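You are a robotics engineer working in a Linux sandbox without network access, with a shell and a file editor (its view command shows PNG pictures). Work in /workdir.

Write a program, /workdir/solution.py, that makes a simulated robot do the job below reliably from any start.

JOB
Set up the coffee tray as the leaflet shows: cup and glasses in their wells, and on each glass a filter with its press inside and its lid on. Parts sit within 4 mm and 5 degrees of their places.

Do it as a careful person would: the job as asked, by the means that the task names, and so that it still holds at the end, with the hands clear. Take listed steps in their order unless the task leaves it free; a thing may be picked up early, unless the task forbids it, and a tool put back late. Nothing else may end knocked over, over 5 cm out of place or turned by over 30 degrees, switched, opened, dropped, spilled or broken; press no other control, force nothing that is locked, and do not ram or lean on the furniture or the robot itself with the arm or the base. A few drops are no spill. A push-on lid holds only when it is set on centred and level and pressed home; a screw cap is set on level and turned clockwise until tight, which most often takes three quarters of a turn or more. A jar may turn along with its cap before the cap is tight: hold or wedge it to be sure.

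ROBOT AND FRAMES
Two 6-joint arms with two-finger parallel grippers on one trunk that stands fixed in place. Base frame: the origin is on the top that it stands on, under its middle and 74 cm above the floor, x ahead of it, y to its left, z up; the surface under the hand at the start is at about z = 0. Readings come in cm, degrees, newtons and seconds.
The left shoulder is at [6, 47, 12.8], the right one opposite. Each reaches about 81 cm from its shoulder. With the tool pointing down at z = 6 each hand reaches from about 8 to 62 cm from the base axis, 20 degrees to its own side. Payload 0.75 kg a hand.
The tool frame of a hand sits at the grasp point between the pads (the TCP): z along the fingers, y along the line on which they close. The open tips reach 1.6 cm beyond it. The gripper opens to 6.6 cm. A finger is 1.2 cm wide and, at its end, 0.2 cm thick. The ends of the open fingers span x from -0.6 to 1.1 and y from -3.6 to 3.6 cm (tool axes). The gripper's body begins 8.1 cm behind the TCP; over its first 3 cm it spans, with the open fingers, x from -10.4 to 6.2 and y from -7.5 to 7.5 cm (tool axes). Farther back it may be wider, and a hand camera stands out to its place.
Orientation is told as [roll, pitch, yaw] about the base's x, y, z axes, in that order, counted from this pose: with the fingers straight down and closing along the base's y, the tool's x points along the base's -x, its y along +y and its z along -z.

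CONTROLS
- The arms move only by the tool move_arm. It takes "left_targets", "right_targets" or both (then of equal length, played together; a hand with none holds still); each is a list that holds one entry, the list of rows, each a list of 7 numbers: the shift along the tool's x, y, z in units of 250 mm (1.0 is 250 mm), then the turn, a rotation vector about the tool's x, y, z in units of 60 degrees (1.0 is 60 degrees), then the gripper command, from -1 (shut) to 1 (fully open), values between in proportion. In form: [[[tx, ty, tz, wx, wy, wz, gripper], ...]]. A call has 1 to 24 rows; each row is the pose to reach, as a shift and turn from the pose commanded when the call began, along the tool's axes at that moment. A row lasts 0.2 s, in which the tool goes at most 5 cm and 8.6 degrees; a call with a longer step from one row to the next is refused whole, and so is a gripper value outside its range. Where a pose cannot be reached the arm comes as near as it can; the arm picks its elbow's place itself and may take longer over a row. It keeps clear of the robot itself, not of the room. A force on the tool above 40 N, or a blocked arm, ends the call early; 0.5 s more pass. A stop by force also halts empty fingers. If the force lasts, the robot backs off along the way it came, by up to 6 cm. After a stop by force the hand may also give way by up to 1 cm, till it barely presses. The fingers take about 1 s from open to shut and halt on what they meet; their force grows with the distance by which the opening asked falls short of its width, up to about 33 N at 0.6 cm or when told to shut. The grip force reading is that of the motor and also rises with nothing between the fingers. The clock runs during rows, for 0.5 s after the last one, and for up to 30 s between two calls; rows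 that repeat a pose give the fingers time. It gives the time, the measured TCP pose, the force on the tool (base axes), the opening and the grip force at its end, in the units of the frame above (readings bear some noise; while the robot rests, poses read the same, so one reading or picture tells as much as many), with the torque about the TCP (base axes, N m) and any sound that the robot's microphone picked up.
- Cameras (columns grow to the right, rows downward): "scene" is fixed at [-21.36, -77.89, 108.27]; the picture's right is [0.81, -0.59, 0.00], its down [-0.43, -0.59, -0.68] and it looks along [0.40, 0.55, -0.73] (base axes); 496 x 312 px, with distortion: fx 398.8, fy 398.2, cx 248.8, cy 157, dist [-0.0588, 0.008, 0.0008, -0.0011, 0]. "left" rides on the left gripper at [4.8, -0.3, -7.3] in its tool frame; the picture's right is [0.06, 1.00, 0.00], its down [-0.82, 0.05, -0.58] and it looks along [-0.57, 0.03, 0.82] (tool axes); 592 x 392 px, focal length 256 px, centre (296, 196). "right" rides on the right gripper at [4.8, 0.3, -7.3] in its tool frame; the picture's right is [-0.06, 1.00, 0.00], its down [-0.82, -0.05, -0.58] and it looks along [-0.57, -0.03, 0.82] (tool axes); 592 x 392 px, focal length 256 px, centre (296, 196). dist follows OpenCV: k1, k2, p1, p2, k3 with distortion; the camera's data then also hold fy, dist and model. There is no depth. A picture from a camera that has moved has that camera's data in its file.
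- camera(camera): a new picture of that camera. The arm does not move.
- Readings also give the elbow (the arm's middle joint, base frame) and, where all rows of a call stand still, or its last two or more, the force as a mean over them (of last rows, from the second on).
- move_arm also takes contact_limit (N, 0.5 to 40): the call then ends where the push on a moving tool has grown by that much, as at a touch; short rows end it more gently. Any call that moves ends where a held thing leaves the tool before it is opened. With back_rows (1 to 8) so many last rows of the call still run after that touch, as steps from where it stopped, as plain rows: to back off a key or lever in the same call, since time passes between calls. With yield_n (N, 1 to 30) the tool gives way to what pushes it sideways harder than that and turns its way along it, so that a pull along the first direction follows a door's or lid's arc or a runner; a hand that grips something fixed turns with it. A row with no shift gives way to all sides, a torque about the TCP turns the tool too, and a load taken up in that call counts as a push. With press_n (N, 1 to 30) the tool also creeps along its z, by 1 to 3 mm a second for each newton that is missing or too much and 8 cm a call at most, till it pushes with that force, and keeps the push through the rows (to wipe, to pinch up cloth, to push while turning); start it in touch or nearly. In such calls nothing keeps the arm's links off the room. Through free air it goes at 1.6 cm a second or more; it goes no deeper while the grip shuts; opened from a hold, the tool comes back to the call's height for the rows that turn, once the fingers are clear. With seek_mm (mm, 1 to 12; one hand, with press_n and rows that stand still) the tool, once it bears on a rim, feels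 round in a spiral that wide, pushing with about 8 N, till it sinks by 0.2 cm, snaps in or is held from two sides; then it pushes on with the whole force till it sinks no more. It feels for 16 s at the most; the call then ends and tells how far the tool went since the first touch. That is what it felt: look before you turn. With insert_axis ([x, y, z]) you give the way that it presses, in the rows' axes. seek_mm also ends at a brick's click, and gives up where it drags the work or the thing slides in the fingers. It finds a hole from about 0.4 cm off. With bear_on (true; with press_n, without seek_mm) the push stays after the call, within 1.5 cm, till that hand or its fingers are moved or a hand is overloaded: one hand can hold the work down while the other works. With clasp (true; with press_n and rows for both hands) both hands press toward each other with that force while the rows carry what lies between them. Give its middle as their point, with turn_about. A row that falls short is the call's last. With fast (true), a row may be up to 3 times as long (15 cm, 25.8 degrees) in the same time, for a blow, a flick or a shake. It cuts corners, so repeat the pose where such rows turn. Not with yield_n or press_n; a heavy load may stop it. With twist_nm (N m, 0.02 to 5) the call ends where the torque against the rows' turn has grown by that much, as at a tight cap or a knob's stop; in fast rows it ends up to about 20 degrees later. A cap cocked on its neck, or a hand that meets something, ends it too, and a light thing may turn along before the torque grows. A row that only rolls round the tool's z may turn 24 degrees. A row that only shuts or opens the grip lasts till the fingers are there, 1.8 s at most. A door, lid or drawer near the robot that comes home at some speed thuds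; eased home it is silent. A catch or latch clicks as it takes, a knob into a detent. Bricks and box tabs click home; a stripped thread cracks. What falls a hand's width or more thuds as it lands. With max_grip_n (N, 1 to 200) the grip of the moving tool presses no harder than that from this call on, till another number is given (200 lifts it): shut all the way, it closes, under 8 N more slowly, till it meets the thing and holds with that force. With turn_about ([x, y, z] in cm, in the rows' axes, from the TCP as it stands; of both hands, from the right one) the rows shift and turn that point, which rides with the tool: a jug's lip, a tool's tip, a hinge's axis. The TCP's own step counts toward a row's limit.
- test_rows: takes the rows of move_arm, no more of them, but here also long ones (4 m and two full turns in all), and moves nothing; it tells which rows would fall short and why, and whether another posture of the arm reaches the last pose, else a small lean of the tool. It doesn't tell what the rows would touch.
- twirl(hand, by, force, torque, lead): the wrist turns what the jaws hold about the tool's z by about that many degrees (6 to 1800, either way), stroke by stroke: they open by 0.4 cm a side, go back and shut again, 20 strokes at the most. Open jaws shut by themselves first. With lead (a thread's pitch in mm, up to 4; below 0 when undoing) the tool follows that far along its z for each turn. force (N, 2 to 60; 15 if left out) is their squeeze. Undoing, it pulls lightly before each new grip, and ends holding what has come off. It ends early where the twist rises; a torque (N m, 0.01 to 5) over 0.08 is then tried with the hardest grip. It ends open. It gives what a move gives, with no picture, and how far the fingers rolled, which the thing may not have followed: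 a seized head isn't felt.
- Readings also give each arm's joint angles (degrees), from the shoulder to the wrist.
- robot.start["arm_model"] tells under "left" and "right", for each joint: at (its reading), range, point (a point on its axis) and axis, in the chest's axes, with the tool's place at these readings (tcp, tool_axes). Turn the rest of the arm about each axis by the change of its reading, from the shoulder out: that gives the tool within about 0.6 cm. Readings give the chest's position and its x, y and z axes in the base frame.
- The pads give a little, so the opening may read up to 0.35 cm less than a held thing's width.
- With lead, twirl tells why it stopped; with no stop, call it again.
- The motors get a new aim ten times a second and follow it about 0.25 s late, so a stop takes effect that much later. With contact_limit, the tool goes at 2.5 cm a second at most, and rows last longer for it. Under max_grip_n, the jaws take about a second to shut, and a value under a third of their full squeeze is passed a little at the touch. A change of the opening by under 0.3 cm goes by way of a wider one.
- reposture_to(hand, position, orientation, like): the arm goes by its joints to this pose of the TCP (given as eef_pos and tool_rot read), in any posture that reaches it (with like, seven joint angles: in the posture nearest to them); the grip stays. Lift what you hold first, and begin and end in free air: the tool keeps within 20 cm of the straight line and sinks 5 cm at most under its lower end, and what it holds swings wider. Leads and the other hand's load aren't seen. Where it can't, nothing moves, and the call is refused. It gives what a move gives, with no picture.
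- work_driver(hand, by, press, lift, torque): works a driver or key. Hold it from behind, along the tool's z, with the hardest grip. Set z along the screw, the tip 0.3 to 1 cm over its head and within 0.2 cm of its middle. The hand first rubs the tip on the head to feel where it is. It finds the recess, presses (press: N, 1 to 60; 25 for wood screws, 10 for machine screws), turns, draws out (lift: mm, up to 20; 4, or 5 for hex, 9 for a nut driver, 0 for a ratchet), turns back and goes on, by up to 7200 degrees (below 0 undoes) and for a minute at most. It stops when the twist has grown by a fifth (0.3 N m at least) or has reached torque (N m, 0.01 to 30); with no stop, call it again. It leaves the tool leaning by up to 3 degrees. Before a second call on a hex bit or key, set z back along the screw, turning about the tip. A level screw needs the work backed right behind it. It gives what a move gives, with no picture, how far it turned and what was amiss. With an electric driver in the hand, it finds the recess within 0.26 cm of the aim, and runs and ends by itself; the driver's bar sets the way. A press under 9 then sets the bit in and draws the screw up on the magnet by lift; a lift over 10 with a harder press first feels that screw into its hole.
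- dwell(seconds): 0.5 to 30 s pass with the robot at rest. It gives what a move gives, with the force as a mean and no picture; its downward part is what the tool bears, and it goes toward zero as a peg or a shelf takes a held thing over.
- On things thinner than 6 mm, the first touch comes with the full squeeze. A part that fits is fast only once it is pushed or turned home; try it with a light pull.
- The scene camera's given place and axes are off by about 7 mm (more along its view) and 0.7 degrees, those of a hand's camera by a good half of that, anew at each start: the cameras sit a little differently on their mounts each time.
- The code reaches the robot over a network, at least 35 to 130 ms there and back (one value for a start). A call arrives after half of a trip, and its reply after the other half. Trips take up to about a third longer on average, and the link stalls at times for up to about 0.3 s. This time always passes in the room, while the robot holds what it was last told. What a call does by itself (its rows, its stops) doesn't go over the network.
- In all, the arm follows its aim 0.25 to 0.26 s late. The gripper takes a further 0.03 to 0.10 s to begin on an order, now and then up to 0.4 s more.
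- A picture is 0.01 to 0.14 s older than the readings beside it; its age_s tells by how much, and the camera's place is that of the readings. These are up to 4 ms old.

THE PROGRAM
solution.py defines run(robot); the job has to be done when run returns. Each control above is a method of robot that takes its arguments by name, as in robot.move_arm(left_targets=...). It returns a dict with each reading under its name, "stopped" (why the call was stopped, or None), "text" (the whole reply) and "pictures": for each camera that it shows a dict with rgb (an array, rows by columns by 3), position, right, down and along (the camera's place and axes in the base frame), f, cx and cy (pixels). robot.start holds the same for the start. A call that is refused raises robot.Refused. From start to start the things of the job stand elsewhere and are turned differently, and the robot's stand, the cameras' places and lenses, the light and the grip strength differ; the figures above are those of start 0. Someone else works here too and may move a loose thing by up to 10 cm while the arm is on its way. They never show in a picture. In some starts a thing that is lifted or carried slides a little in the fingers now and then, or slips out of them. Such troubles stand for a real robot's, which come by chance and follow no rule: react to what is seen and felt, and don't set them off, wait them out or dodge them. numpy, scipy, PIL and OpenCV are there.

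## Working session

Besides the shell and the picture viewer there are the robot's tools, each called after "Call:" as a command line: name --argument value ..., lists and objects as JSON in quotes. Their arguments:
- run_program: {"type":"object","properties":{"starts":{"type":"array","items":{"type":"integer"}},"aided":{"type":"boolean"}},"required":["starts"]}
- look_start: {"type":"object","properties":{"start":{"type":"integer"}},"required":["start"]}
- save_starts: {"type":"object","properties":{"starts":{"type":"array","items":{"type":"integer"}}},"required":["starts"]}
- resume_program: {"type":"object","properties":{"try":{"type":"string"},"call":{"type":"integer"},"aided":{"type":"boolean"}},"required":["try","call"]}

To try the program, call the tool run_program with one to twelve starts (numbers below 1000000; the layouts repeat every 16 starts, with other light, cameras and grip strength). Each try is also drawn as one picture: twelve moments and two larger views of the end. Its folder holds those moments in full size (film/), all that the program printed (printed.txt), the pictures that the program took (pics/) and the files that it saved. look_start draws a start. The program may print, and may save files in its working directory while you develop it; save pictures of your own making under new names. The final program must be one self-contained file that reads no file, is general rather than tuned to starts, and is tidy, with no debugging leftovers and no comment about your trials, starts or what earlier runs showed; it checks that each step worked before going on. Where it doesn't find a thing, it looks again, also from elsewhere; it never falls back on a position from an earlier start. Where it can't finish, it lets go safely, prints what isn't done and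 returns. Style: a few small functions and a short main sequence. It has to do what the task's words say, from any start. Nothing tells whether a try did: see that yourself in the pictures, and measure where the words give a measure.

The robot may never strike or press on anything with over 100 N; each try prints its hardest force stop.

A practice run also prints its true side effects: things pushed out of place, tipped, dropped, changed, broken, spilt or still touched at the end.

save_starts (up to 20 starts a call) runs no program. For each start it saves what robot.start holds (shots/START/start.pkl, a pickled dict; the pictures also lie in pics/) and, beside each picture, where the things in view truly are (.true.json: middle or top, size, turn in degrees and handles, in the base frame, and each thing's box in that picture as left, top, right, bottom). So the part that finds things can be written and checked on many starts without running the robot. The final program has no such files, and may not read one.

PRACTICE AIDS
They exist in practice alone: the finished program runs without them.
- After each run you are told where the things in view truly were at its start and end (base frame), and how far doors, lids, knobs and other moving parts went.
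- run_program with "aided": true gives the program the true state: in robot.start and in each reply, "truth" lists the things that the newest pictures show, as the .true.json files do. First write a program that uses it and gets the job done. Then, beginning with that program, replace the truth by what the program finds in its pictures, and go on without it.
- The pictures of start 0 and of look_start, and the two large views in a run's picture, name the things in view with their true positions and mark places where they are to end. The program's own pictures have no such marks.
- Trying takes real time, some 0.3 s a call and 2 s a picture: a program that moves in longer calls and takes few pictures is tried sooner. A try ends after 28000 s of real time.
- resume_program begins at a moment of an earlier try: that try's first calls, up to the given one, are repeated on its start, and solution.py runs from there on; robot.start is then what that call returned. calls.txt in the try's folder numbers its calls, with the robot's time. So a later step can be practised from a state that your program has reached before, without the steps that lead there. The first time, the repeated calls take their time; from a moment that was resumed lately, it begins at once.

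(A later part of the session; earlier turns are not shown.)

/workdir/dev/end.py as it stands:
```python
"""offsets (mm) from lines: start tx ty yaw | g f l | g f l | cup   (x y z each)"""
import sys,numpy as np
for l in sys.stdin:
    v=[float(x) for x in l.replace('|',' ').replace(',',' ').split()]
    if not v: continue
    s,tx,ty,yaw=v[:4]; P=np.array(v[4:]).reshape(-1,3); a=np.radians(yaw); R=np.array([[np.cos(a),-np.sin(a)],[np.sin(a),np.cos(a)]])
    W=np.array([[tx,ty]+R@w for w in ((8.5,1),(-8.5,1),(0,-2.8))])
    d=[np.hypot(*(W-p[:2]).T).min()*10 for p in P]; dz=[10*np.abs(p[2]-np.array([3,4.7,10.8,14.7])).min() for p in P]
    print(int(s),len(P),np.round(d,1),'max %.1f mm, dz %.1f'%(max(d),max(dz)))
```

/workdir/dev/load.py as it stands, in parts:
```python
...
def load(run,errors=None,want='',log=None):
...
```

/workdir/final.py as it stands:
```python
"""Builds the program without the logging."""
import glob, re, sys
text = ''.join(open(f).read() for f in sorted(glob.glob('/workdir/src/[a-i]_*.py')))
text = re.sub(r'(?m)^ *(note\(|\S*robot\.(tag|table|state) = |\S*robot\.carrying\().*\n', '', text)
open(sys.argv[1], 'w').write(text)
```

Call:
run_program --starts '[94,78,30,46,62,95]' --aided true

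```text
start 94: the program ran to its end; ended at 815 s after 527 calls; force stops 0; side effects: none; picture: runs/033_start94/film.png
truly, at the start (base frame, cm): coffee tray middle [44.0, 8.0, 0.8], turned -87.0 degrees; coffee glass middle [51.0, 36.5, 3.9], turned -146.0 degrees; coffee filter middle [16.0, 15.0, 2.9], turned 165.0 degrees; filter press middle [48.8, 49.5, 1.9], turned 35.0 degrees; filter lid middle [38.8, 32.2, 1.7], turned 161.0 degrees; coffee glass middle [39.6, -40.4, 3.9], turned -57.0 degrees; coffee filter middle [47.3, -17.2, 2.9], turned -127.0 degrees; filter press middle [33.9, -22.6, 1.9], turned 82.0 degrees; filter lid middle [35.7, -31.2, 1.7], turned -94.0 degrees; green tea cup middle [22.8, -11.4, 2.2], turned 68.0 degrees; leaflet middle [68.1, -0.4, 13.3], turned -98.0 degrees
truly, at the end (base frame, cm): coffee tray middle [44.0, 8.0, 0.8], turned -87.0 degrees; coffee glass middle [44.6, 16.4, 4.7], turned -177.0 degrees; coffee filter middle [44.5, 16.5, 10.8], turned -161.0 degrees; filter lid middle [44.5, 16.5, 14.7], turned 147.0 degrees; coffee glass middle [45.5, -0.4, 4.7], turned -18.0 degrees; coffee filter middle [45.5, -0.5, 10.8], turned -113.0 degrees; filter lid middle [45.5, -0.4, 14.7], turned -81.0 degrees; green tea cup middle [41.3, 7.7, 3.0], turned 87.0 degrees
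the glass is not where it was
The tray is set.

start 78: the program ran to its end; ended at 731 s after 506 calls; force stops 0; side effects: none; picture: runs/033_start78/film.png
truly, at the start (base frame, cm): coffee tray middle [44.0, 8.0, 0.8], turned -87.0 degrees; coffee glass middle [51.0, 36.5, 3.9], turned -146.0 degrees; coffee filter middle [16.0, 15.0, 2.9], turned 165.0 degrees; filter press middle [48.8, 49.5, 1.9], turned 35.0 degrees; filter lid middle [38.8, 32.2, 1.7], turned 161.0 degrees; coffee glass middle [39.6, -40.4, 3.9], turned -57.0 degrees; coffee filter middle [47.3, -17.2, 2.9], turned -127.0 degrees; filter press middle [33.9, -22.6, 1.9], turned 82.0 degrees; filter lid middle [35.7, -31.2, 1.7], turned -94.0 degrees; green tea cup middle [22.8, -11.4, 2.2], turned 68.0 degrees; leaflet middle [68.1, -0.4, 13.3], turned -98.0 degrees
truly, at the end (base frame, cm): coffee tray middle [44.0, 8.0, 0.8], turned -87.0 degrees; coffee glass middle [44.5, 16.5, 4.7], turned -171.0 degrees; coffee filter middle [44.6, 16.5, 10.8], turned -161.0 degrees; filter lid middle [44.5, 16.5, 14.7], turned 147.0 degrees; coffee filter middle [45.6, -0.4, 10.8], turned -114.0 degrees; filter lid middle [45.6, -0.3, 14.7], turned -74.0 degrees; green tea cup middle [41.3, 7.8, 3.0], turned 122.0 degrees
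The tray is set.

start 30: the program ran to its end; ended at 693 s after 478 calls; force stops 0; side effects: none; picture: runs/033_start30/film.png
truly, at the start (base frame, cm): coffee tray middle [44.0, 8.0, 0.8], turned -87.0 degrees; coffee glass middle [51.0, 36.5, 3.9], turned -146.0 degrees; coffee filter middle [16.0, 15.0, 2.9], turned 165.0 degrees; filter press middle [48.8, 49.5, 1.9], turned 35.0 degrees; filter lid middle [38.8, 32.2, 1.7], turned 161.0 degrees; coffee glass middle [39.7, -40.4, 3.9], turned -57.0 degrees; coffee filter middle [47.3, -17.2, 2.9], turned -127.0 degrees; filter press middle [33.9, -22.5, 1.9], turned 82.0 degrees; filter lid middle [35.7, -31.2, 1.7], turned -94.0 degrees; green tea cup middle [22.8, -11.4, 2.2], turned 68.0 degrees; leaflet middle [68.1, -0.4, 13.3], turned -98.0 degrees
truly, at the end (base frame, cm): coffee tray middle [44.0, 8.0, 0.8], turned -87.0 degrees; coffee glass middle [44.5, 16.5, 4.7], turned -171.0 degrees; coffee filter middle [44.6, 16.5, 10.8], turned -160.0 degrees; filter lid middle [44.5, 16.5, 14.7], turned 146.0 degrees; coffee glass middle [45.5, -0.4, 4.7], turned -18.0 degrees; coffee filter middle [45.6, -0.3, 10.8], turned -117.0 degrees; filter lid middle [45.6, -0.4, 14.7], turned -75.0 degrees; green tea cup middle [41.3, 7.8, 3.0], turned 113.0 degrees
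The tray is set.

start 46: the program ran to its end; ended at 699 s after 469 calls; force stops 0; side effects: none; picture: runs/033_start46/film.png
truly, at the start (base frame, cm): coffee tray middle [44.0, 8.0, 0.8], turned -87.0 degrees; coffee glass middle [51.0, 36.5, 3.9], turned -146.0 degrees; coffee filter middle [16.0, 15.0, 2.9], turned 165.0 degrees; filter press middle [48.8, 49.5, 1.9], turned 35.0 degrees; filter lid middle [38.8, 32.2, 1.7], turned 161.0 degrees; coffee glass middle [39.7, -40.4, 3.9], turned -57.0 degrees; coffee filter middle [47.3, -17.2, 2.9], turned -127.0 degrees; filter press middle [33.9, -22.5, 1.9], turned 82.0 degrees; filter lid middle [35.7, -31.2, 1.7], turned -94.0 degrees; green tea cup middle [22.8, -11.4, 2.2], turned 68.0 degrees; leaflet middle [68.1, -0.4, 13.3], turned -98.0 degrees
truly, at the end (base frame, cm): coffee tray middle [44.0, 8.0, 0.8], turned -87.0 degrees; coffee glass middle [44.6, 16.4, 4.7], turned -171.0 degrees; coffee filter middle [44.5, 16.4, 10.8], turned -161.0 degrees; filter lid middle [44.5, 16.4, 14.7], turned 147.0 degrees; coffee glass middle [45.5, -0.4, 4.7], turned -18.0 degrees; coffee filter middle [45.5, -0.3, 10.8], turned -113.0 degrees; filter lid middle [45.5, -0.3, 14.7], turned -73.0 degrees; green tea cup middle [41.3, 7.8, 3.0], turned 120.0 degrees
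The tray is set.

start 62: the program ran to its end; ended at 740 s after 504 calls; force stops 0; side effects: none; picture: runs/033_start62/film.png
truly, at the start (base frame, cm): coffee tray middle [44.0, 8.0, 0.8], turned -87.0 degrees; coffee glass middle [51.0, 36.5, 3.9], turned -146.0 degrees; coffee filter middle [16.0, 15.0, 2.9], turned 165.0 degrees; filter press middle [48.8, 49.5, 1.9], turned 35.0 degrees; filter lid middle [38.8, 32.2, 1.7], turned 161.0 degrees; coffee glass middle [39.7, -40.4, 3.9], turned -57.0 degrees; coffee filter middle [47.3, -17.2, 2.9], turned -127.0 degrees; filter press middle [33.9, -22.5, 1.9], turned 82.0 degrees; filter lid middle [35.7, -31.2, 1.7], turned -94.0 degrees; green tea cup middle [22.8, -11.4, 2.2], turned 68.0 degrees; leaflet middle [68.1, -0.4, 13.3], turned -98.0 degrees
truly, at the end (base frame, cm): coffee tray middle [44.0, 8.0, 0.8], turned -87.0 degrees; coffee glass middle [44.5, 16.5, 4.7], turned -171.0 degrees; coffee filter middle [44.5, 16.4, 10.8], turned -161.0 degrees; filter lid middle [44.4, 16.4, 14.7], turned 148.0 degrees; coffee glass middle [45.5, -0.4, 4.7], turned -16.0 degrees; coffee filter middle [45.6, -0.4, 10.8], turned -114.0 degrees; filter lid middle [45.5, -0.5, 14.7], turned -76.0 degrees; green tea cup middle [41.3, 7.8, 3.0], turned 88.0 degrees
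the cup is not where it was
The tray is set.

start 95: the program ran to its end; ended at 750 s after 525 calls; force stops 0; side effects: none; picture: runs/033_start95/film.png
truly, at the start (base frame, cm): coffee tray middle [33.6, -6.8, 0.8], turned -89.0 degrees; coffee glass middle [58.9, 19.2, 3.9], turned 138.0 degrees; coffee filter middle [20.8, 24.6, 2.9], turned 128.0 degrees; filter press middle [45.8, -13.7, 1.9], turned 38.0 degrees; filter lid middle [39.1, 21.6, 1.7], turned -57.0 degrees; coffee glass middle [42.4, -45.2, 3.9], turned -37.0 degrees; coffee filter middle [29.4, -29.2, 2.9], turned -62.0 degrees; filter press middle [45.3, -32.4, 1.9], turned 90.0 degrees; filter lid middle [5.8, -23.1, 1.7], turned 9.0 degrees; green tea cup middle [18.9, 7.5, 2.2], turned -43.0 degrees; leaflet middle [62.6, -13.2, 13.3], turned -91.0 degrees
truly, at the end (base frame, cm): coffee tray middle [33.6, -6.8, 0.8], turned -89.0 degrees; coffee glass middle [34.4, 1.8, 4.7], turned 108.0 degrees; coffee filter middle [34.4, 1.7, 10.8], turned 127.0 degrees; filter lid middle [34.4, 1.7, 14.7], turned -75.0 degrees; coffee glass middle [34.8, -15.2, 4.7], turned 14.0 degrees; coffee filter middle [34.9, -15.1, 10.8], turned -52.0 degrees; filter lid middle [34.9, -15.1, 14.7], turned -28.0 degrees; green tea cup middle [30.7, -6.8, 3.0], turned -71.0 degrees
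The tray is set.
```

```bash
cd /workdir && python3 dev/ev.py 033; for s in 94 78 30; do echo == $s; grep -A32 "press right 24" runs/033_start$s/notes.txt | grep "held\|down\|sits\|over\|press right" | cut -c1-90; done
```

```text
30 9 g0.7 f2.1 p1.6 l1.6 g0.7 f0.6 p1.5 l0.7 c1.1 | 
46 9 g0.7 f1.5 p0.7 l1.5 g1.5 f1.5 p2.9 l1.5 c1.1 | 
62 9 g0.7 f1.6 p1.5 l0.9 g0.7 f1.5 p2.1 l2.1 c1.1 | 66  cup is not where it was
78 9 g0.9 f1.6 p2.6 l2.1 g0.7 f0.6 p1.5 l0.7 c1.1 | 
94 9 g0.7 f0.9 p0.8 l0.7 g1.5 f0.7 p1.6 l0.7 c1.8 | 180  glass is not where it was
95 9 g1.0 f2.4 p2.4 l2.4 g1.0 f0.5 p1.0 l0.5 c1.1 | 
== 94
365 press right 24 0 0 4.32 None
369   over 0 [0.13 0.04 0.89]
371   over 1 [-0.09  0.11  0.32]
373   over 2 [0.07 0.01 0.15]
378   held [ 0.11  0.01  0.04 -0.01 -0.55 -0.  ] 0.68 1.04
380   held [ 0.05  0.01 -0.04  0.1  -1.28  0.  ] 0.49 1.04
383   held [ 0.01 -0.01  0.04 -0.07 -1.1   0.  ] 0.42 1.04
385   held [ 0.01  0.01 -0.02  0.07  0.36  0.  ] 0.42 1.04
385   over 0 [-0.08  0.07  0.22]
387   held [ 0.01 -0.   -0.02  0.01  0.26 -0.  ] 0.38 1.04
387   over 1 [-0.06  0.02  0.08]
389   held [ 0.   -0.01 -0.01 -0.07  0.22 -0.  ] 0.36 1.04
389   over 2 [ 0.06 -0.   -0.13]
391   held [ 0. -0.  0.  0. -0. -0.] 0.24 1.04
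391   over 3 [-0.02 -0.02 -0.4 ]
393   held [-0.02  0.    0.06  0.06 -0.72  0.  ] 0.41 1.04
393   over 4 [-0.1  -0.01  0.68]
395   held [ 0. -0.  0. -0. -0.  0.] 0.26 1.04
== 78
330 press right 24 0 0 4.31 None
334   over 0 [0.12 0.25 0.83]
336   over 1 [ 0.04 -0.03 -0.05]
343   held [-0.   -0.02  0.07 -0.21 -0.65  0.  ] 0.65 1.04
345   held [ 0.08 -0.01 -0.03 -0.12 -2.33  0.  ] 0.49 1.04
348   held [0. 0. 0. 0. 0. 0.] 0.02 1.04
350   held [-0.01  0.01  0.08  0.1  -1.07  0.  ] 0.42 1.04
350   over 0 [-0.07  0.05  1.08]
352   held [ 0.  0.  0. -0.  0.  0.] 0.32 1.04
352   over 1 [0.08 0.08 0.16]
354   held [ 0. -0.  0.  0.  0. -0.] 0.07 1.04
354   over 2 [ 0.02 -0.08 -0.64]
356   held [ 0.03  0.   -0.02  0.01 -0.06 -0.  ] 0.38 1.04
356   over 3 [-0.03 -0.01  0.53]
358   held [ 0.  0.  0.  0.  0. -0.] 0.09 1.04
358   over 4 [ 0.04  0.05 -0.61]
360   held [-0.01 -0.02  0.04 -0.09 -0.48 -0.  ] 0.43 1.04
== 30
308 press right 24 0 0 4.32 None
312   over 0 [0.21 0.15 0.98]
314   over 1 [ 0.   -0.06 -0.09]
319   held [-0.   -0.    0.13 -0.02 -0.64 -0.  ] 0.86 1.04
321   held [-0.02  0.01 -0.22  0.06  0.04  0.  ] 0.73 1.04
324   held [ 0.1   0.03 -0.08  0.02 -0.92  0.  ] 0.62 1.04
326   held [ 0.01  0.   -0.   -0.07 -0.11 -0.  ] 0.63 1.04
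326   over 0 [-0.11 -0.06  0.04]
328   held [-0.02 -0.01  0.02  0.01  0.    0.  ] 0.62 1.04
328   over 1 [ 0.01 -0.05  0.22]
330   held [ 0.03  0.01 -0.04 -0.04  0.07 -0.  ] 0.6 1.04
330   over 2 [ 0.09  0.04 -0.16]
332   held [ 0.    0.01  0.    0.08 -0.01 -0.  ] 0.62 1.04
332   over 3 [-0.03  0.09  0.26]
334   held [-0.   -0.01 -0.   -0.14  0.05  0.  ] 0.59 1.04
334   over 4 [-0.03 -0.07 -0.21]
336   held [-0.01 -0.01  0.02  0.   -0.08 -0.  ] 0.61 1.04
336   over 5 [ 0.08 -0.03  0.04]
338   held [ 0.01  0.01 -0.01  0.04 -0.09 -0.  ] 0.64 1.04
```

View /workdir/runs/033_start78/film.png

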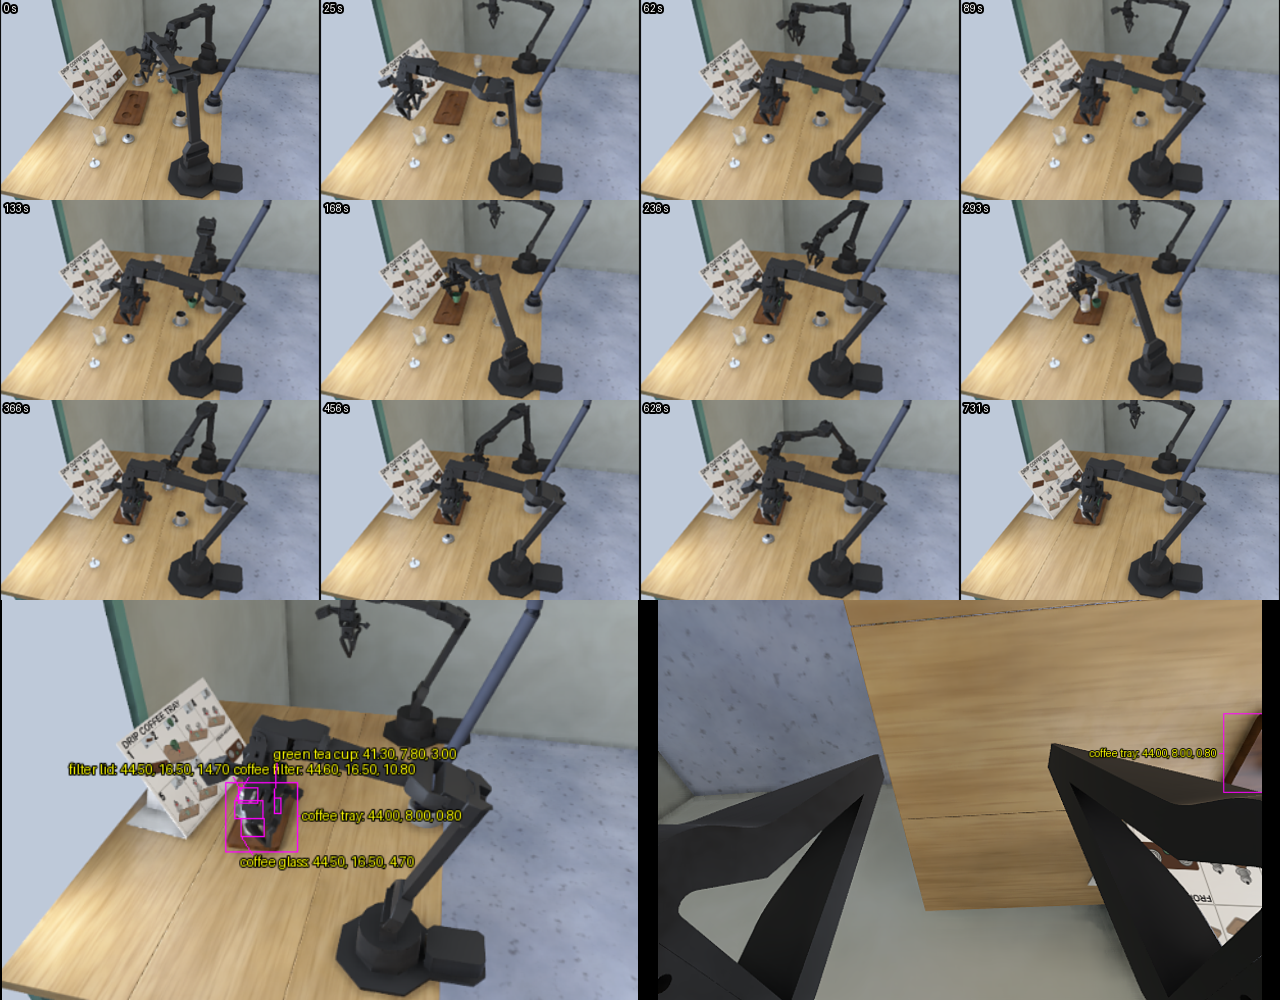

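```bash
cd /workdir && python3 final.py /workdir/solution.py && cp solution.py dev/final_v3.py && diff dev/final_v2.py solution.py; python3 -m pyflakes solution.py 2>&1 | head; awk 'length>130' solution.py | wc -l; grep -n "note(\|truth\|open(\|pickle" solution.py
```

```text
91a92
>         self.sees_load = False
1003,1004c1004,1006
<         best = max(best, (shape.clearness(view, pose) - 0.1 * (abs(slide) > 0.1), pose), key=lambda guess: guess[0])
<     arm.held = np.linalg.inv(arm.pose) @ best[1]
---
>         doubt = 0.1 * (abs(slide) > 0.1) + 0.3 * np.hypot(*(pose - believed)[:2, 3])       # parts seldom slide sideways
>         best = max(best, (shape.clearness(view, pose) - doubt, pose), key=lambda guess: guess[0])
>     arm.held, arm.sees_load = np.linalg.inv(arm.pose) @ best[1], shape.clearness(view, best[1]) > 0.25
1104c1106
< def lower(table, arm, seat, twist):
---
> def lower(table, arm, seat, twist, again):
1119a1122,1123
>     if again and not arm.sees_load:
>         raise Setback(f"the {part.kind} no longer lies in the fingers as it did")
1142c1146
<     if not any(lower(table, arm, seat, twist) for _ in range(3)):
---
>     if not any(lower(table, arm, seat, twist, again) for again in (False, True, True)):
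python3.13: No module named pyflakes
0
```

Call:
run_program --starts '[124,125,126,127,128,129,130,131,132,133,134,135]'

```text
start 124: the program ran to its end; ended at 676 s after 430 calls; force stops 0; side effects: none; picture: runs/034_start124/film.png
truly, at the start (base frame, cm): coffee tray middle [23.5, -1.0, 0.8], turned 54.0 degrees; coffee glass middle [44.3, 0.3, 3.9], turned 71.0 degrees; coffee filter middle [20.0, 26.3, 2.9], turned -113.0 degrees; filter press middle [38.0, 19.6, 1.9], turned 153.0 degrees; filter lid middle [38.2, 33.2, 1.7], turned 131.0 degrees; coffee glass middle [39.7, -32.4, 3.9], turned -180.0 degrees; coffee filter middle [31.6, -23.0, 2.9], turned -90.0 degrees; filter press middle [22.7, -33.5, 1.9], turned 172.0 degrees; filter lid middle [43.9, -15.3, 1.7], turned -117.0 degrees; green tea cup middle [17.1, -23.4, 2.2], turned -150.0 degrees; leaflet middle [63.0, 4.6, 13.3], turned -95.0 degrees
truly, at the end (base frame, cm): coffee tray middle [23.5, -1.0, 0.8], turned 54.0 degrees; coffee glass middle [27.8, 6.5, 4.7], turned 59.0 degrees; coffee filter middle [27.7, 6.5, 10.8], turned -118.0 degrees; filter lid middle [27.7, 6.5, 14.7], turned 93.0 degrees; coffee glass middle [17.7, -7.3, 4.7], turned -139.0 degrees; coffee filter middle [17.8, -7.2, 10.8], turned -60.0 degrees; filter lid middle [17.9, -7.3, 14.7], turned -85.0 degrees; green tea cup middle [25.8, -2.5, 3.0], turned -150.0 degrees
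the glass is not where it was
The tray is set.

start 125: the program ran to its end; ended at 549 s after 370 calls; force stops 0; side effects: none; picture: runs/034_start125/film.png
truly, at the start (base frame, cm): coffee tray middle [41.1, -4.7, 0.8], turned -93.0 degrees; coffee glass middle [53.4, 24.3, 3.9], turned -144.0 degrees; coffee filter middle [20.2, 1.1, 2.9], turned 25.0 degrees; filter press middle [37.8, 24.8, 1.9], turned 93.0 degrees; filter lid middle [33.4, 36.8, 1.7], turned 69.0 degrees; coffee glass middle [56.2, -40.8, 3.9], turned -61.0 degrees; coffee filter middle [27.0, -38.1, 2.9], turned -122.0 degrees; filter press middle [40.2, -30.0, 1.9], turned 28.0 degrees; filter lid middle [52.8, -25.2, 1.7], turned 4.0 degrees; green tea cup middle [18.4, -15.5, 2.2], turned -52.0 degrees; leaflet middle [70.3, -6.9, 13.3], turned -94.0 degrees
truly, at the end (base frame, cm): coffee tray middle [41.1, -4.7, 0.8], turned -93.0 degrees; coffee glass middle [42.5, 3.7, 4.7], turned -168.0 degrees; coffee filter middle [42.6, 3.7, 10.8], turned 50.0 degrees; filter lid middle [42.5, 3.7, 14.7], turned 40.0 degrees; coffee glass middle [41.6, -13.2, 4.7], turned -25.0 degrees; coffee filter middle [41.6, -13.2, 10.8], turned -103.0 degrees; filter lid middle [41.6, -13.3, 14.7], turned 23.0 degrees; green tea cup middle [38.3, -4.5, 3.0], turned -68.0 degrees
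The tray is set.

start 126: the program ran to its end; ended at 552 s after 364 calls; force stops 0; side effects: none; picture: runs/034_start126/film.png
truly, at the start (base frame, cm): coffee tray middle [44.0, 8.0, 0.8], turned -87.0 degrees; coffee glass middle [51.0, 36.5, 3.9], turned -146.0 degrees; coffee filter middle [16.0, 15.0, 2.9], turned 165.0 degrees; filter press middle [48.8, 49.5, 1.9], turned 35.0 degrees; filter lid middle [38.8, 32.2, 1.7], turned 161.0 degrees; coffee glass middle [39.6, -40.4, 3.9], turned -57.0 degrees; coffee filter middle [47.3, -17.2, 2.9], turned -127.0 degrees; filter press middle [33.9, -22.6, 1.9], turned 82.0 degrees; filter lid middle [35.7, -31.2, 1.7], turned -94.0 degrees; green tea cup middle [22.8, -11.4, 2.2], turned 68.0 degrees; leaflet middle [68.1, -0.4, 13.3], turned -98.0 degrees
truly, at the end (base frame, cm): coffee tray middle [44.0, 8.0, 0.8], turned -87.0 degrees; coffee glass middle [44.4, 16.5, 4.7], turned -171.0 degrees; coffee filter middle [44.4, 16.4, 10.8], turned -161.0 degrees; filter lid middle [44.3, 16.4, 14.7], turned 147.0 degrees; coffee glass middle [45.5, -0.4, 4.7], turned -18.0 degrees; coffee filter middle [45.6, -0.4, 10.8], turned -113.0 degrees; filter lid middle [45.5, -0.5, 14.7], turned -76.0 degrees; green tea cup middle [41.3, 7.7, 3.0], turned 94.0 degrees
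The tray is set.

start 127: the program ran to its end; ended at 604 s after 402 calls; force stops 0; side effects: none; picture: runs/034_start127/film.png
truly, at the start (base frame, cm): coffee tray middle [33.6, -6.8, 0.8], turned -89.0 degrees; coffee glass middle [58.9, 19.2, 3.9], turned 138.0 degrees; coffee filter middle [20.8, 24.6, 2.9], turned 128.0 degrees; filter press middle [45.8, -13.7, 1.9], turned 38.0 degrees; filter lid middle [39.1, 21.6, 1.7], turned -57.0 degrees; coffee glass middle [42.4, -45.2, 3.9], turned -37.0 degrees; coffee filter middle [29.4, -29.2, 2.9], turned -62.0 degrees; filter press middle [45.3, -32.4, 1.9], turned 90.0 degrees; filter lid middle [5.8, -23.1, 1.7], turned 9.0 degrees; green tea cup middle [18.9, 7.5, 2.2], turned -43.0 degrees; leaflet middle [62.6, -13.2, 13.3], turned -91.0 degrees
truly, at the end (base frame, cm): coffee tray middle [33.6, -6.8, 0.8], turned -89.0 degrees; coffee glass middle [34.4, 1.8, 4.7], turned 108.0 degrees; coffee filter middle [34.5, 1.9, 10.8], turned 127.0 degrees; filter lid middle [34.6, 1.9, 14.7], turned -76.0 degrees; coffee glass middle [34.8, -15.3, 4.7], turned 22.0 degrees; coffee filter middle [34.8, -15.2, 10.8], turned -52.0 degrees; filter lid middle [34.7, -15.2, 14.7], turned -33.0 degrees; green tea cup middle [30.8, -7.0, 3.0], turned -62.0 degrees
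the glass is not where it was
The tray is set.

start 128: the program ran to its end; ended at 559 s after 377 calls; force stops 0; side effects: none; picture: runs/034_start128/film.png
truly, at the start (base frame, cm): coffee tray middle [30.0, 1.4, 0.8], turned -24.0 degrees; coffee glass middle [31.1, 38.3, 3.9], turned -107.0 degrees; coffee filter middle [37.2, 22.1, 2.9], turned 112.0 degrees; filter lid middle [41.7, 38.9, 1.7], turned 71.0 degrees; coffee glass middle [48.7, -17.8, 3.9], turned 98.0 degrees; coffee filter middle [38.2, -19.4, 2.9], turned -72.0 degrees; filter press middle [48.5, -28.9, 1.9], turned 80.0 degrees; filter lid middle [39.3, -40.6, 1.7], turned 73.0 degrees; green tea cup middle [22.7, -16.9, 2.2], turned 147.0 degrees; leaflet middle [66.7, 7.2, 13.3], turned -83.0 degrees
truly, at the end (base frame, cm): coffee tray middle [30.0, 1.4, 0.8], turned -24.0 degrees; coffee glass middle [22.7, 5.8, 4.7], turned -155.0 degrees; coffee filter middle [22.7, 5.8, 10.8], turned 83.0 degrees; filter lid middle [22.7, 5.9, 14.7], turned 16.0 degrees; coffee glass middle [38.2, -1.1, 4.7], turned 120.0 degrees; coffee filter middle [38.3, -1.1, 10.8], turned -57.0 degrees; filter lid middle [38.3, -1.2, 14.7], turned 120.0 degrees; green tea cup middle [28.9, -1.0, 3.0], turned 148.0 degrees
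The tray is set.

start 129: the program ran to its end; ended at 554 s after 354 calls; force stops 0; side effects: none; picture: runs/034_start129/film.png
truly, at the start (base frame, cm): coffee tray middle [30.9, -0.6, 0.8], turned -86.0 degrees; coffee glass middle [36.0, 23.1, 3.9], turned 163.0 degrees; coffee filter middle [14.4, 16.3, 2.9], turned -168.0 degrees; filter press middle [44.7, 25.1, 1.9], turned -176.0 degrees; filter lid middle [39.3, 39.1, 1.7], turned 112.0 degrees; coffee glass middle [46.7, -35.6, 3.9], turned 155.0 degrees; coffee filter middle [42.0, -24.2, 2.9], turned -92.0 degrees; filter press middle [45.6, 0.8, 1.9], turned 83.0 degrees; filter lid middle [22.2, -35.6, 1.7], turned -84.0 degrees; green tea cup middle [19.0, -23.7, 2.2], turned -166.0 degrees; leaflet middle [63.4, 5.2, 13.3], turned -95.0 degrees
truly, at the end (base frame, cm): coffee tray middle [30.9, -0.6, 0.8], turned -86.0 degrees; coffee glass middle [31.2, 7.9, 4.7], turned 144.0 degrees; coffee filter middle [31.3, 7.9, 10.8], turned -150.0 degrees; filter lid middle [31.3, 7.9, 14.7], turned 70.0 degrees; coffee glass middle [32.5, -9.0, 4.7], turned -165.0 degrees; coffee filter middle [32.5, -9.0, 10.8], turned -69.0 degrees; filter lid middle [32.5, -9.1, 14.7], turned -64.0 degrees; green tea cup middle [28.1, -0.7, 3.0], turned -162.0 degrees
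The tray is set.

start 130: the program ran to its end; ended at 563 s after 363 calls; force stops 0; side effects: none; picture: runs/034_start130/film.png
truly, at the start (base frame, cm): coffee tray middle [37.8, -6.1, 0.8], turned 162.0 degrees; coffee glass middle [46.2, 14.3, 3.9], turned 91.0 degrees; coffee filter middle [14.1, 3.9, 2.9], turned -8.0 degrees; filter press middle [37.2, 11.3, 1.9], turned -14.0 degrees; filter lid middle [42.5, 38.0, 1.7], turned 98.0 degrees; coffee glass middle [44.5, -26.3, 3.9], turned -174.0 degrees; coffee filter middle [30.3, -23.1, 2.9], turned -91.0 degrees; filter press middle [48.9, -38.5, 1.9], turned 144.0 degrees; filter lid middle [60.0, -26.4, 1.7], turned 167.0 degrees; green tea cup middle [24.4, -35.1, 2.2], turned 15.0 degrees; leaflet middle [67.8, 3.8, 13.3], turned -87.0 degrees
truly, at the end (base frame, cm): coffee tray middle [37.8, -6.1, 0.8], turned 162.0 degrees; coffee glass middle [29.5, -4.4, 4.7], turned 64.0 degrees; coffee filter middle [29.5, -4.4, 10.8], turned -27.0 degrees; filter lid middle [29.5, -4.3, 14.7], turned 43.0 degrees; coffee glass middle [45.7, -9.5, 4.7], turned -160.0 degrees; coffee filter middle [45.8, -9.6, 10.8], turned -93.0 degrees; filter lid middle [45.8, -9.7, 14.7], turned -175.0 degrees; green tea cup middle [38.8, -3.3, 3.0], turned 34.0 degrees
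The tray is set.

start 131: the program ran to its end; ended at 560 s after 365 calls; force stops 0; side effects: none; picture: runs/034_start131/film.png
truly, at the start (base frame, cm): coffee tray middle [27.5, 7.2, 0.8], turned 9.0 degrees; coffee glass middle [37.4, 25.9, 3.9], turned -86.0 degrees; coffee filter middle [24.9, 24.7, 2.9], turned -124.0 degrees; filter press middle [52.5, 32.6, 1.9], turned 80.0 degrees; filter lid middle [11.7, 27.3, 1.7], turned -23.0 degrees; coffee glass middle [51.2, -29.2, 3.9], turned -146.0 degrees; coffee filter middle [26.7, -20.0, 2.9], turned 125.0 degrees; filter press middle [24.9, -32.4, 1.9], turned -91.0 degrees; filter lid middle [35.4, -32.6, 1.7], turned -6.0 degrees; green tea cup middle [4.8, -13.1, 2.2], turned -180.0 degrees; leaflet middle [59.7, 2.7, 13.3], turned -81.0 degrees
truly, at the end (base frame, cm): coffee tray middle [27.5, 7.2, 0.8], turned 9.0 degrees; coffee glass middle [35.7, 9.6, 4.7], turned -104.0 degrees; coffee filter middle [35.6, 9.6, 10.8], turned -127.0 degrees; filter lid middle [35.6, 9.6, 14.7], turned -1.0 degrees; coffee glass middle [19.0, 6.9, 4.7], turned -91.0 degrees; coffee filter middle [19.1, 6.9, 10.8], turned 149.0 degrees; filter lid middle [19.1, 6.8, 14.7], turned 44.0 degrees; green tea cup middle [28.0, 4.3, 3.0], turned -151.0 degrees
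The tray is set.

start 132: the program ran to its end; ended at 629 s after 416 calls; force stops 0; side effects: none; picture: runs/034_start132/film.png
truly, at the start (base frame, cm): coffee tray middle [42.3, -4.8, 0.8], turned -86.0 degrees; coffee glass middle [37.0, 16.9, 3.9], turned -101.0 degrees; coffee filter middle [49.9, 37.8, 2.9], turned -128.0 degrees; filter press middle [45.4, 22.6, 1.9], turned 71.0 degrees; filter lid middle [29.6, 33.1, 1.7], turned 23.0 degrees; coffee glass middle [56.6, -31.4, 3.9], turned 15.0 degrees; coffee filter middle [37.6, -34.9, 2.9], turned 45.0 degrees; filter press middle [24.2, -18.1, 1.9], turned 157.0 degrees; filter lid middle [14.1, -34.5, 1.7], turned -92.0 degrees; green tea cup middle [28.2, 5.7, 2.2], turned 84.0 degrees; leaflet middle [67.5, 4.5, 13.3], turned -90.0 degrees
truly, at the end (base frame, cm): coffee tray middle [42.3, -4.8, 0.8], turned -86.0 degrees; coffee glass middle [42.8, 3.8, 4.7], turned -106.0 degrees; coffee filter middle [42.7, 3.9, 10.8], turned -166.0 degrees; filter lid middle [42.7, 3.9, 14.7], turned 3.0 degrees; coffee glass middle [43.9, -13.2, 4.7], turned 40.0 degrees; coffee filter middle [43.9, -13.1, 10.8], turned 70.0 degrees; filter lid middle [43.9, -13.1, 14.7], turned -109.0 degrees; green tea cup middle [39.5, -5.0, 3.0], turned 65.0 degrees
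the cup is not where it was
The tray is set.

start 133: the program ran to its end; ended at 682 s after 434 calls; force stops 0; side effects: none; picture: runs/034_start133/film.png
truly, at the start (base frame, cm): coffee tray middle [41.2, 2.0, 0.8], turned -91.0 degrees; coffee glass middle [45.3, 24.0, 3.9], turned -45.0 degrees; coffee filter middle [22.2, 21.6, 2.9], turned 100.0 degrees; filter press middle [38.0, 40.9, 1.9], turned -17.0 degrees; filter lid middle [18.7, 34.6, 1.7], turned 52.0 degrees; coffee glass middle [17.3, -29.9, 3.9], turned 119.0 degrees; coffee filter middle [16.5, -14.9, 2.9], turned 152.0 degrees; filter press middle [53.3, 14.0, 1.9], turned -13.0 degrees; filter lid middle [44.6, -24.9, 1.7], turned 57.0 degrees; green tea cup middle [18.8, -4.2, 2.2], turned -70.0 degrees; leaflet middle [68.9, 7.8, 13.3], turned -86.0 degrees
truly, at the end (base frame, cm): coffee tray middle [41.2, 2.0, 0.8], turned -91.0 degrees; coffee glass middle [42.4, 10.5, 4.7], turned -59.0 degrees; coffee filter middle [42.5, 10.5, 10.8], turned 113.0 degrees; filter lid middle [42.5, 10.6, 14.7], turned 55.0 degrees; coffee glass middle [42.0, -6.6, 4.7], turned 111.0 degrees; coffee filter middle [41.9, -6.5, 10.8], turned 125.0 degrees; filter lid middle [41.8, -6.6, 14.7], turned 75.0 degrees; green tea cup middle [38.3, 1.9, 3.0], turned -48.0 degrees
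the filter is not where it was
The tray is set.

start 134: the program ran to its end; ended at 578 s after 386 calls; force stops 0; side effects: none; picture: runs/034_start134/film.png
truly, at the start (base frame, cm): coffee tray middle [34.9, 3.0, 0.8], turned -91.0 degrees; coffee glass middle [13.1, 11.3, 3.9], turned -171.0 degrees; coffee filter middle [44.7, 26.0, 2.9], turned -94.0 degrees; filter press middle [11.6, 21.5, 1.9], turned -129.0 degrees; filter lid middle [27.0, 39.3, 1.7], turned -26.0 degrees; coffee glass middle [41.5, -38.6, 3.9], turned -123.0 degrees; coffee filter middle [34.5, -21.7, 2.9], turned -28.0 degrees; filter press middle [47.2, 1.9, 1.9], turned -2.0 degrees; filter lid middle [21.7, -30.7, 1.7], turned -97.0 degrees; green tea cup middle [20.5, -17.8, 2.2], turned 92.0 degrees; leaflet middle [61.7, -2.5, 13.3], turned -91.0 degrees
truly, at the end (base frame, cm): coffee tray middle [34.9, 3.0, 0.8], turned -91.0 degrees; coffee glass middle [36.0, 11.5, 4.7], turned -141.0 degrees; coffee filter middle [35.9, 11.5, 10.8], turned -116.0 degrees; filter lid middle [35.8, 11.5, 14.7], turned -56.0 degrees; coffee glass middle [35.7, -5.4, 4.7], turned -81.0 degrees; coffee filter middle [35.7, -5.2, 10.8], turned -14.0 degrees; filter lid middle [35.6, -5.3, 14.7], turned -85.0 degrees; green tea cup middle [32.1, 3.2, 3.0], turned 92.0 degrees
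The tray is set.

start 135: the program ran to its end; ended at 790 s after 519 calls; force stops 0; side effects: none; picture: runs/034_start135/film.png
truly, at the start (base frame, cm): coffee tray middle [31.9, 3.2, 0.8], turned -86.0 degrees; coffee glass middle [34.5, 24.8, 3.9], turned 64.0 degrees; coffee filter middle [51.8, 30.6, 2.9], turned -96.0 degrees; filter press middle [31.0, 36.9, 1.9], turned -5.0 degrees; filter lid middle [23.7, 24.4, 1.7], turned 95.0 degrees; coffee glass middle [43.7, -35.3, 3.9], turned -172.0 degrees; coffee filter middle [25.6, -25.0, 2.9], turned -167.0 degrees; filter press middle [46.9, -1.2, 1.9], turned 115.0 degrees; filter lid middle [19.5, -42.3, 1.7], turned -31.0 degrees; green tea cup middle [16.9, -4.7, 2.2], turned 108.0 degrees; leaflet middle [63.1, -3.2, 13.3], turned -85.0 degrees
truly, at the end (base frame, cm): coffee tray middle [31.9, 3.2, 0.8], turned -86.0 degrees; coffee glass middle [32.3, 11.8, 4.7], turned 48.0 degrees; coffee filter middle [32.2, 11.7, 10.8], turned -128.0 degrees; filter lid middle [32.1, 11.8, 14.7], turned 94.0 degrees; coffee glass middle [33.6, -5.3, 4.7], turned -133.0 degrees; coffee filter middle [33.4, -5.3, 10.8], turned -159.0 degrees; filter lid middle [33.3, -5.4, 14.7], turned 14.0 degrees; green tea cup middle [29.1, 3.0, 3.0], turned 124.0 degrees
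the filter is not where it was
the lid does not sit as it should
The tray is set.
```

```bash
cd /workdir && cat > dev/e034.txt <<'E'
124 23.5 -1.0 54 | 27.8 6.5 4.7 27.7 6.5 10.8 27.7 6.5 14.7 | 17.7 -7.3 4.7 17.8 -7.2 10.8 17.9 -7.3 14.7 | 25.8 -2.5 3.0
125 41.1 -4.7 -93 | 42.5 3.7 4.7 42.6 3.7 10.8 42.5 3.7 14.7 | 41.6 -13.2 4.7 41.6 -13.2 10.8 41.6 -13.3 14.7 | 38.3 -4.5 3.0
126 44.0 8.0 -87 | 44.4 16.5 4.7 44.4 16.4 10.8 44.3 16.4 14.7 | 45.5 -0.4 4.7 45.6 -0.4 10.8 45.5 -0.5 14.7 | 41.3 7.7 3.0
127 33.6 -6.8 -89 | 34.4 1.8 4.7 34.5 1.9 10.8 34.6 1.9 14.7 | 34.8 -15.3 4.7 34.8 -15.2 10.8 34.7 -15.2 14.7 | 30.8 -7.0 3.0
128 30.0 1.4 -24 | 22.7 5.8 4.7 22.7 5.8 10.8 22.7 5.9 14.7 | 38.2 -1.1 4.7 38.3 -1.1 10.8 38.3 -1.2 14.7 | 28.9 -1.0 3.0
129 30.9 -0.6 -86 | 31.2 7.9 4.7 31.3 7.9 10.8 31.3 7.9 14.7 | 32.5 -9.0 4.7 32.5 -9.0 10.8 32.5 -9.1 14.7 | 28.1 -0.7 3.0
130 37.8 -6.1 162 | 29.5 -4.4 4.7 29.5 -4.4 10.8 29.5 -4.3 14.7 | 45.7 -9.5 4.7 45.8 -9.6 10.8 45.8 -9.7 14.7 | 38.8 -3.3 3.0
131 27.5 7.2 9 | 35.7 9.6 4.7 35.6 9.6 10.8 35.6 9.6 14.7 | 19.0 6.9 4.7 19.1 6.9 10.8 19.1 6.8 14.7 | 28.0 4.3 3.0
132 42.3 -4.8 -86 | 42.8 3.8 4.7 42.7 3.9 10.8 42.7 3.9 14.7 | 43.9 -13.2 4.7 43.9 -13.1 10.8 43.9 -13.1 14.7 | 39.5 -5.0 3.0
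133 41.2 2.0 -91 | 42.4 10.5 4.7 42.5 10.5 10.8 42.5 10.6 14.7 | 42.0 -6.6 4.7 41.9 -6.5 10.8 41.8 -6.6 14.7 | 38.3 1.9 3.0
134 34.9 3.0 -91 | 36.0 11.5 4.7 35.9 11.5 10.8 35.8 11.5 14.7 | 35.7 -5.4 4.7 35.7 -5.2 10.8 35.6 -5.3 14.7 | 32.1 3.2 3.0
135 31.9 3.2 -86 | 32.3 11.8 4.7 32.2 11.7 10.8 32.1 11.8 14.7 | 33.6 -5.3 4.7 33.4 -5.3 10.8 33.3 -5.4 14.7 | 29.1 3.0 3.0
E
python3 dev/end.py < dev/e034.txt; tr -d '|' < dev/e034.txt | awk '{print $1,$8,$9,$17,$18}' | python3 dev/pm.py 034 22
```

```text
124 7 [1.2 0.4 0.4 0.1 1.4 2.1 1.5] max 2.1 mm, dz 0.0
125 7 [0.6 0.7 0.6 0.7 0.7 0.8 0.5] max 0.8 mm, dz 0.0
126 7 [1.6 2.1 2.9 0.7 1.6 0.9 1.8] max 2.9 mm, dz 0.0
127 7 [1.  1.9 2.4 0.6 1.  0.9 1.5] max 2.4 mm, dz 0.0
128 7 [0.7 0.7 1.4 0.5 1.4 1.4 1.6] max 1.6 mm, dz 0.0
129 7 [1.2 0.5 0.5 0.1 0.1 0.9 1. ] max 1.2 mm, dz 0.0
130 7 [1.  1.  1.6 2.2 2.4 2.3 1.9] max 2.4 mm, dz 0.0
131 7 [0.9 1.6 1.6 0.7 1.6 1.6 1.5] max 1.6 mm, dz 0.0
132 7 [1.1 1.5 1.5 0.1 1.1 1.1 0.1] max 1.5 mm, dz 0.0
133 7 [0.6 1.5 1.9 1.  1.5 2.7 1.8] max 2.7 mm, dz 0.0
134 7 [0.5 1.5 2.5 1.3 3.2 2.6 1.5] max 3.2 mm, dz 0.0
135 7 [0.5 1.2 2.1 1.4 1.3 2.7 0.1] max 2.7 mm, dz 0.0
124 ['264', '330', '397']
124 ['298', '362', '435']
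125 ['249', '318', '385']
125 ['216', '289', '352', '401']
126 ['248', '324', '384']
126 ['212', '287', '352']
127 ['294', '352', '414']
127 ['263', '324', '379', '431']
128 ['257', '333', '388']
128 ['226', '295', '360']
129 ['251', '317', '366']
129 ['224', '286', '342', '382']
130 ['219', '278', '342']
130 ['247', '314', '380', '404']
131 ['219', '280', '341']
131 ['250', '309', '372', '399']
132 ['310', '371', '435']
132 ['276', '340', '402', '450']
133 ['331', '400', '456', '474']
133 ['293', '369', '429', '470']
134 ['266', '332', '399']
134 ['238', '300', '367']
135 ['297', '357', '532']
135 ['204', '330', '384', '441', '507']
```

View /workdir/v.png

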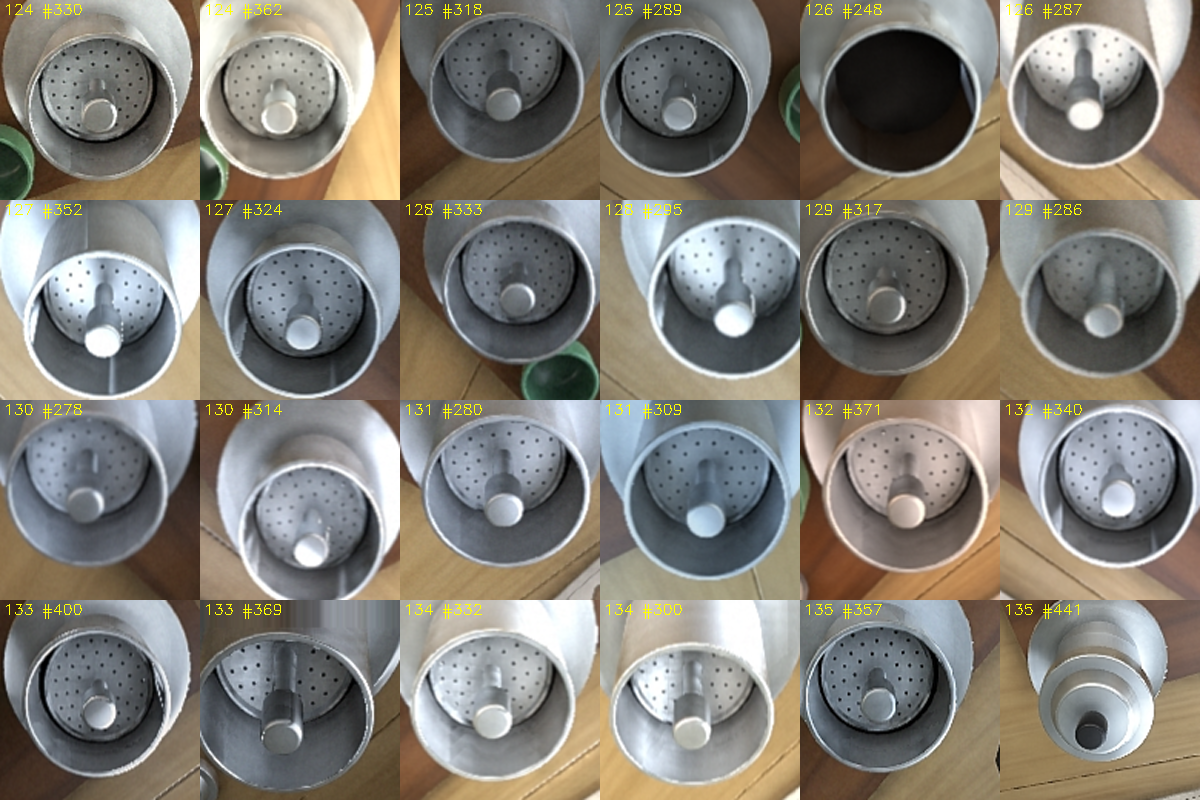

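```bash
cd /workdir && python3 - <<'E'
import glob,cv2,numpy as np
def pic(s,n):
    f=glob.glob('runs/034_start%d/pics/%03d_*.png'%(s,n))
    if not f: return None
    im=cv2.resize(cv2.imread(f[0]),(400,265)); cv2.putText(im,'%d #%d'%(s,n),(3,16),0,.6,(0,255,255),2); return im
L=sorted(int(f.split('/')[-1][:3]) for f in glob.glob('runs/034_start135/pics/*.png'))
print([n for n in L if 370<n<540])
T=[pic(126,324),pic(135,384)]+[pic(135,n) for n in L if 425<n<=441][-4:]
cv2.imwrite('v.png',np.vstack([np.hstack(T[i:i+3]) for i in range(0,6,3)]))
E
cat runs/034_start135/printed.txt
```

```text
[373, 375, 377, 380, 384, 390, 392, 394, 396, 398, 400, 403, 405, 407, 410, 412, 414, 416, 418, 420, 422, 424, 426, 431, 433, 435, 437, 441, 443, 445, 452, 454, 456, 459, 461, 472, 474, 476, 478, 482, 485, 487, 490, 492, 495, 497, 499, 501, 503, 507, 512, 514, 516, 519, 521, 524, 526, 528, 532, 539]
the filter is not where it was
the lid does not sit as it should
The tray is set.
```

View /workdir/v.png

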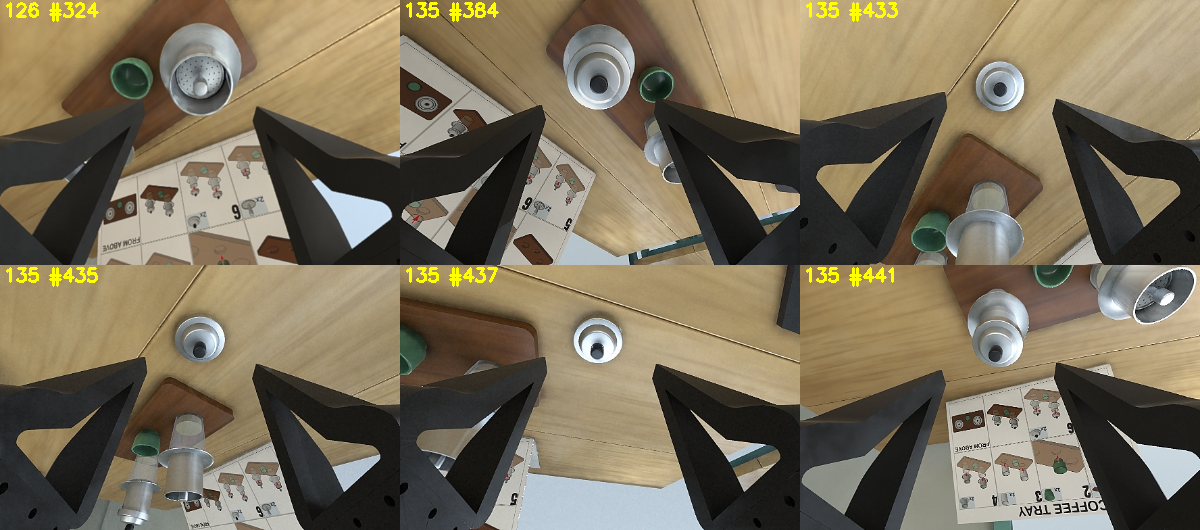

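```bash
cd /workdir && python3 - <<'E'
import glob,cv2,numpy as np,json
def pic(s,n,p=(33.4,-5.3,14)):
    f=glob.glob('runs/034_start%d/pics/%03d_*.png'%(s,n))[0]
    c=json.load(open(f[:-3]+'json')); d=np.array(p)-c['position']
    u=c['f']*np.array([d@c['right'],d@c['down']])/(d@c['along'])+[c['cx'],c['cy']]
    u=np.clip(u,[110,110],[482,282])
    im=cv2.resize(cv2.getRectSubPix(cv2.imread(f),(220,220),tuple(map(float,u))),(300,300),interpolation=cv2.INTER_CUBIC); cv2.putText(im,'%d #%d'%(s,n),(3,16),0,.6,(0,255,255),2); return im
T=[pic(135,n) for n in (330,377,380,384,441,443,445,456,461,474,503,507)]
cv2.imwrite('v.png',np.vstack([np.hstack(T[i:i+4]) for i in range(0,12,4)]))
E
```

```text
(no output)
```

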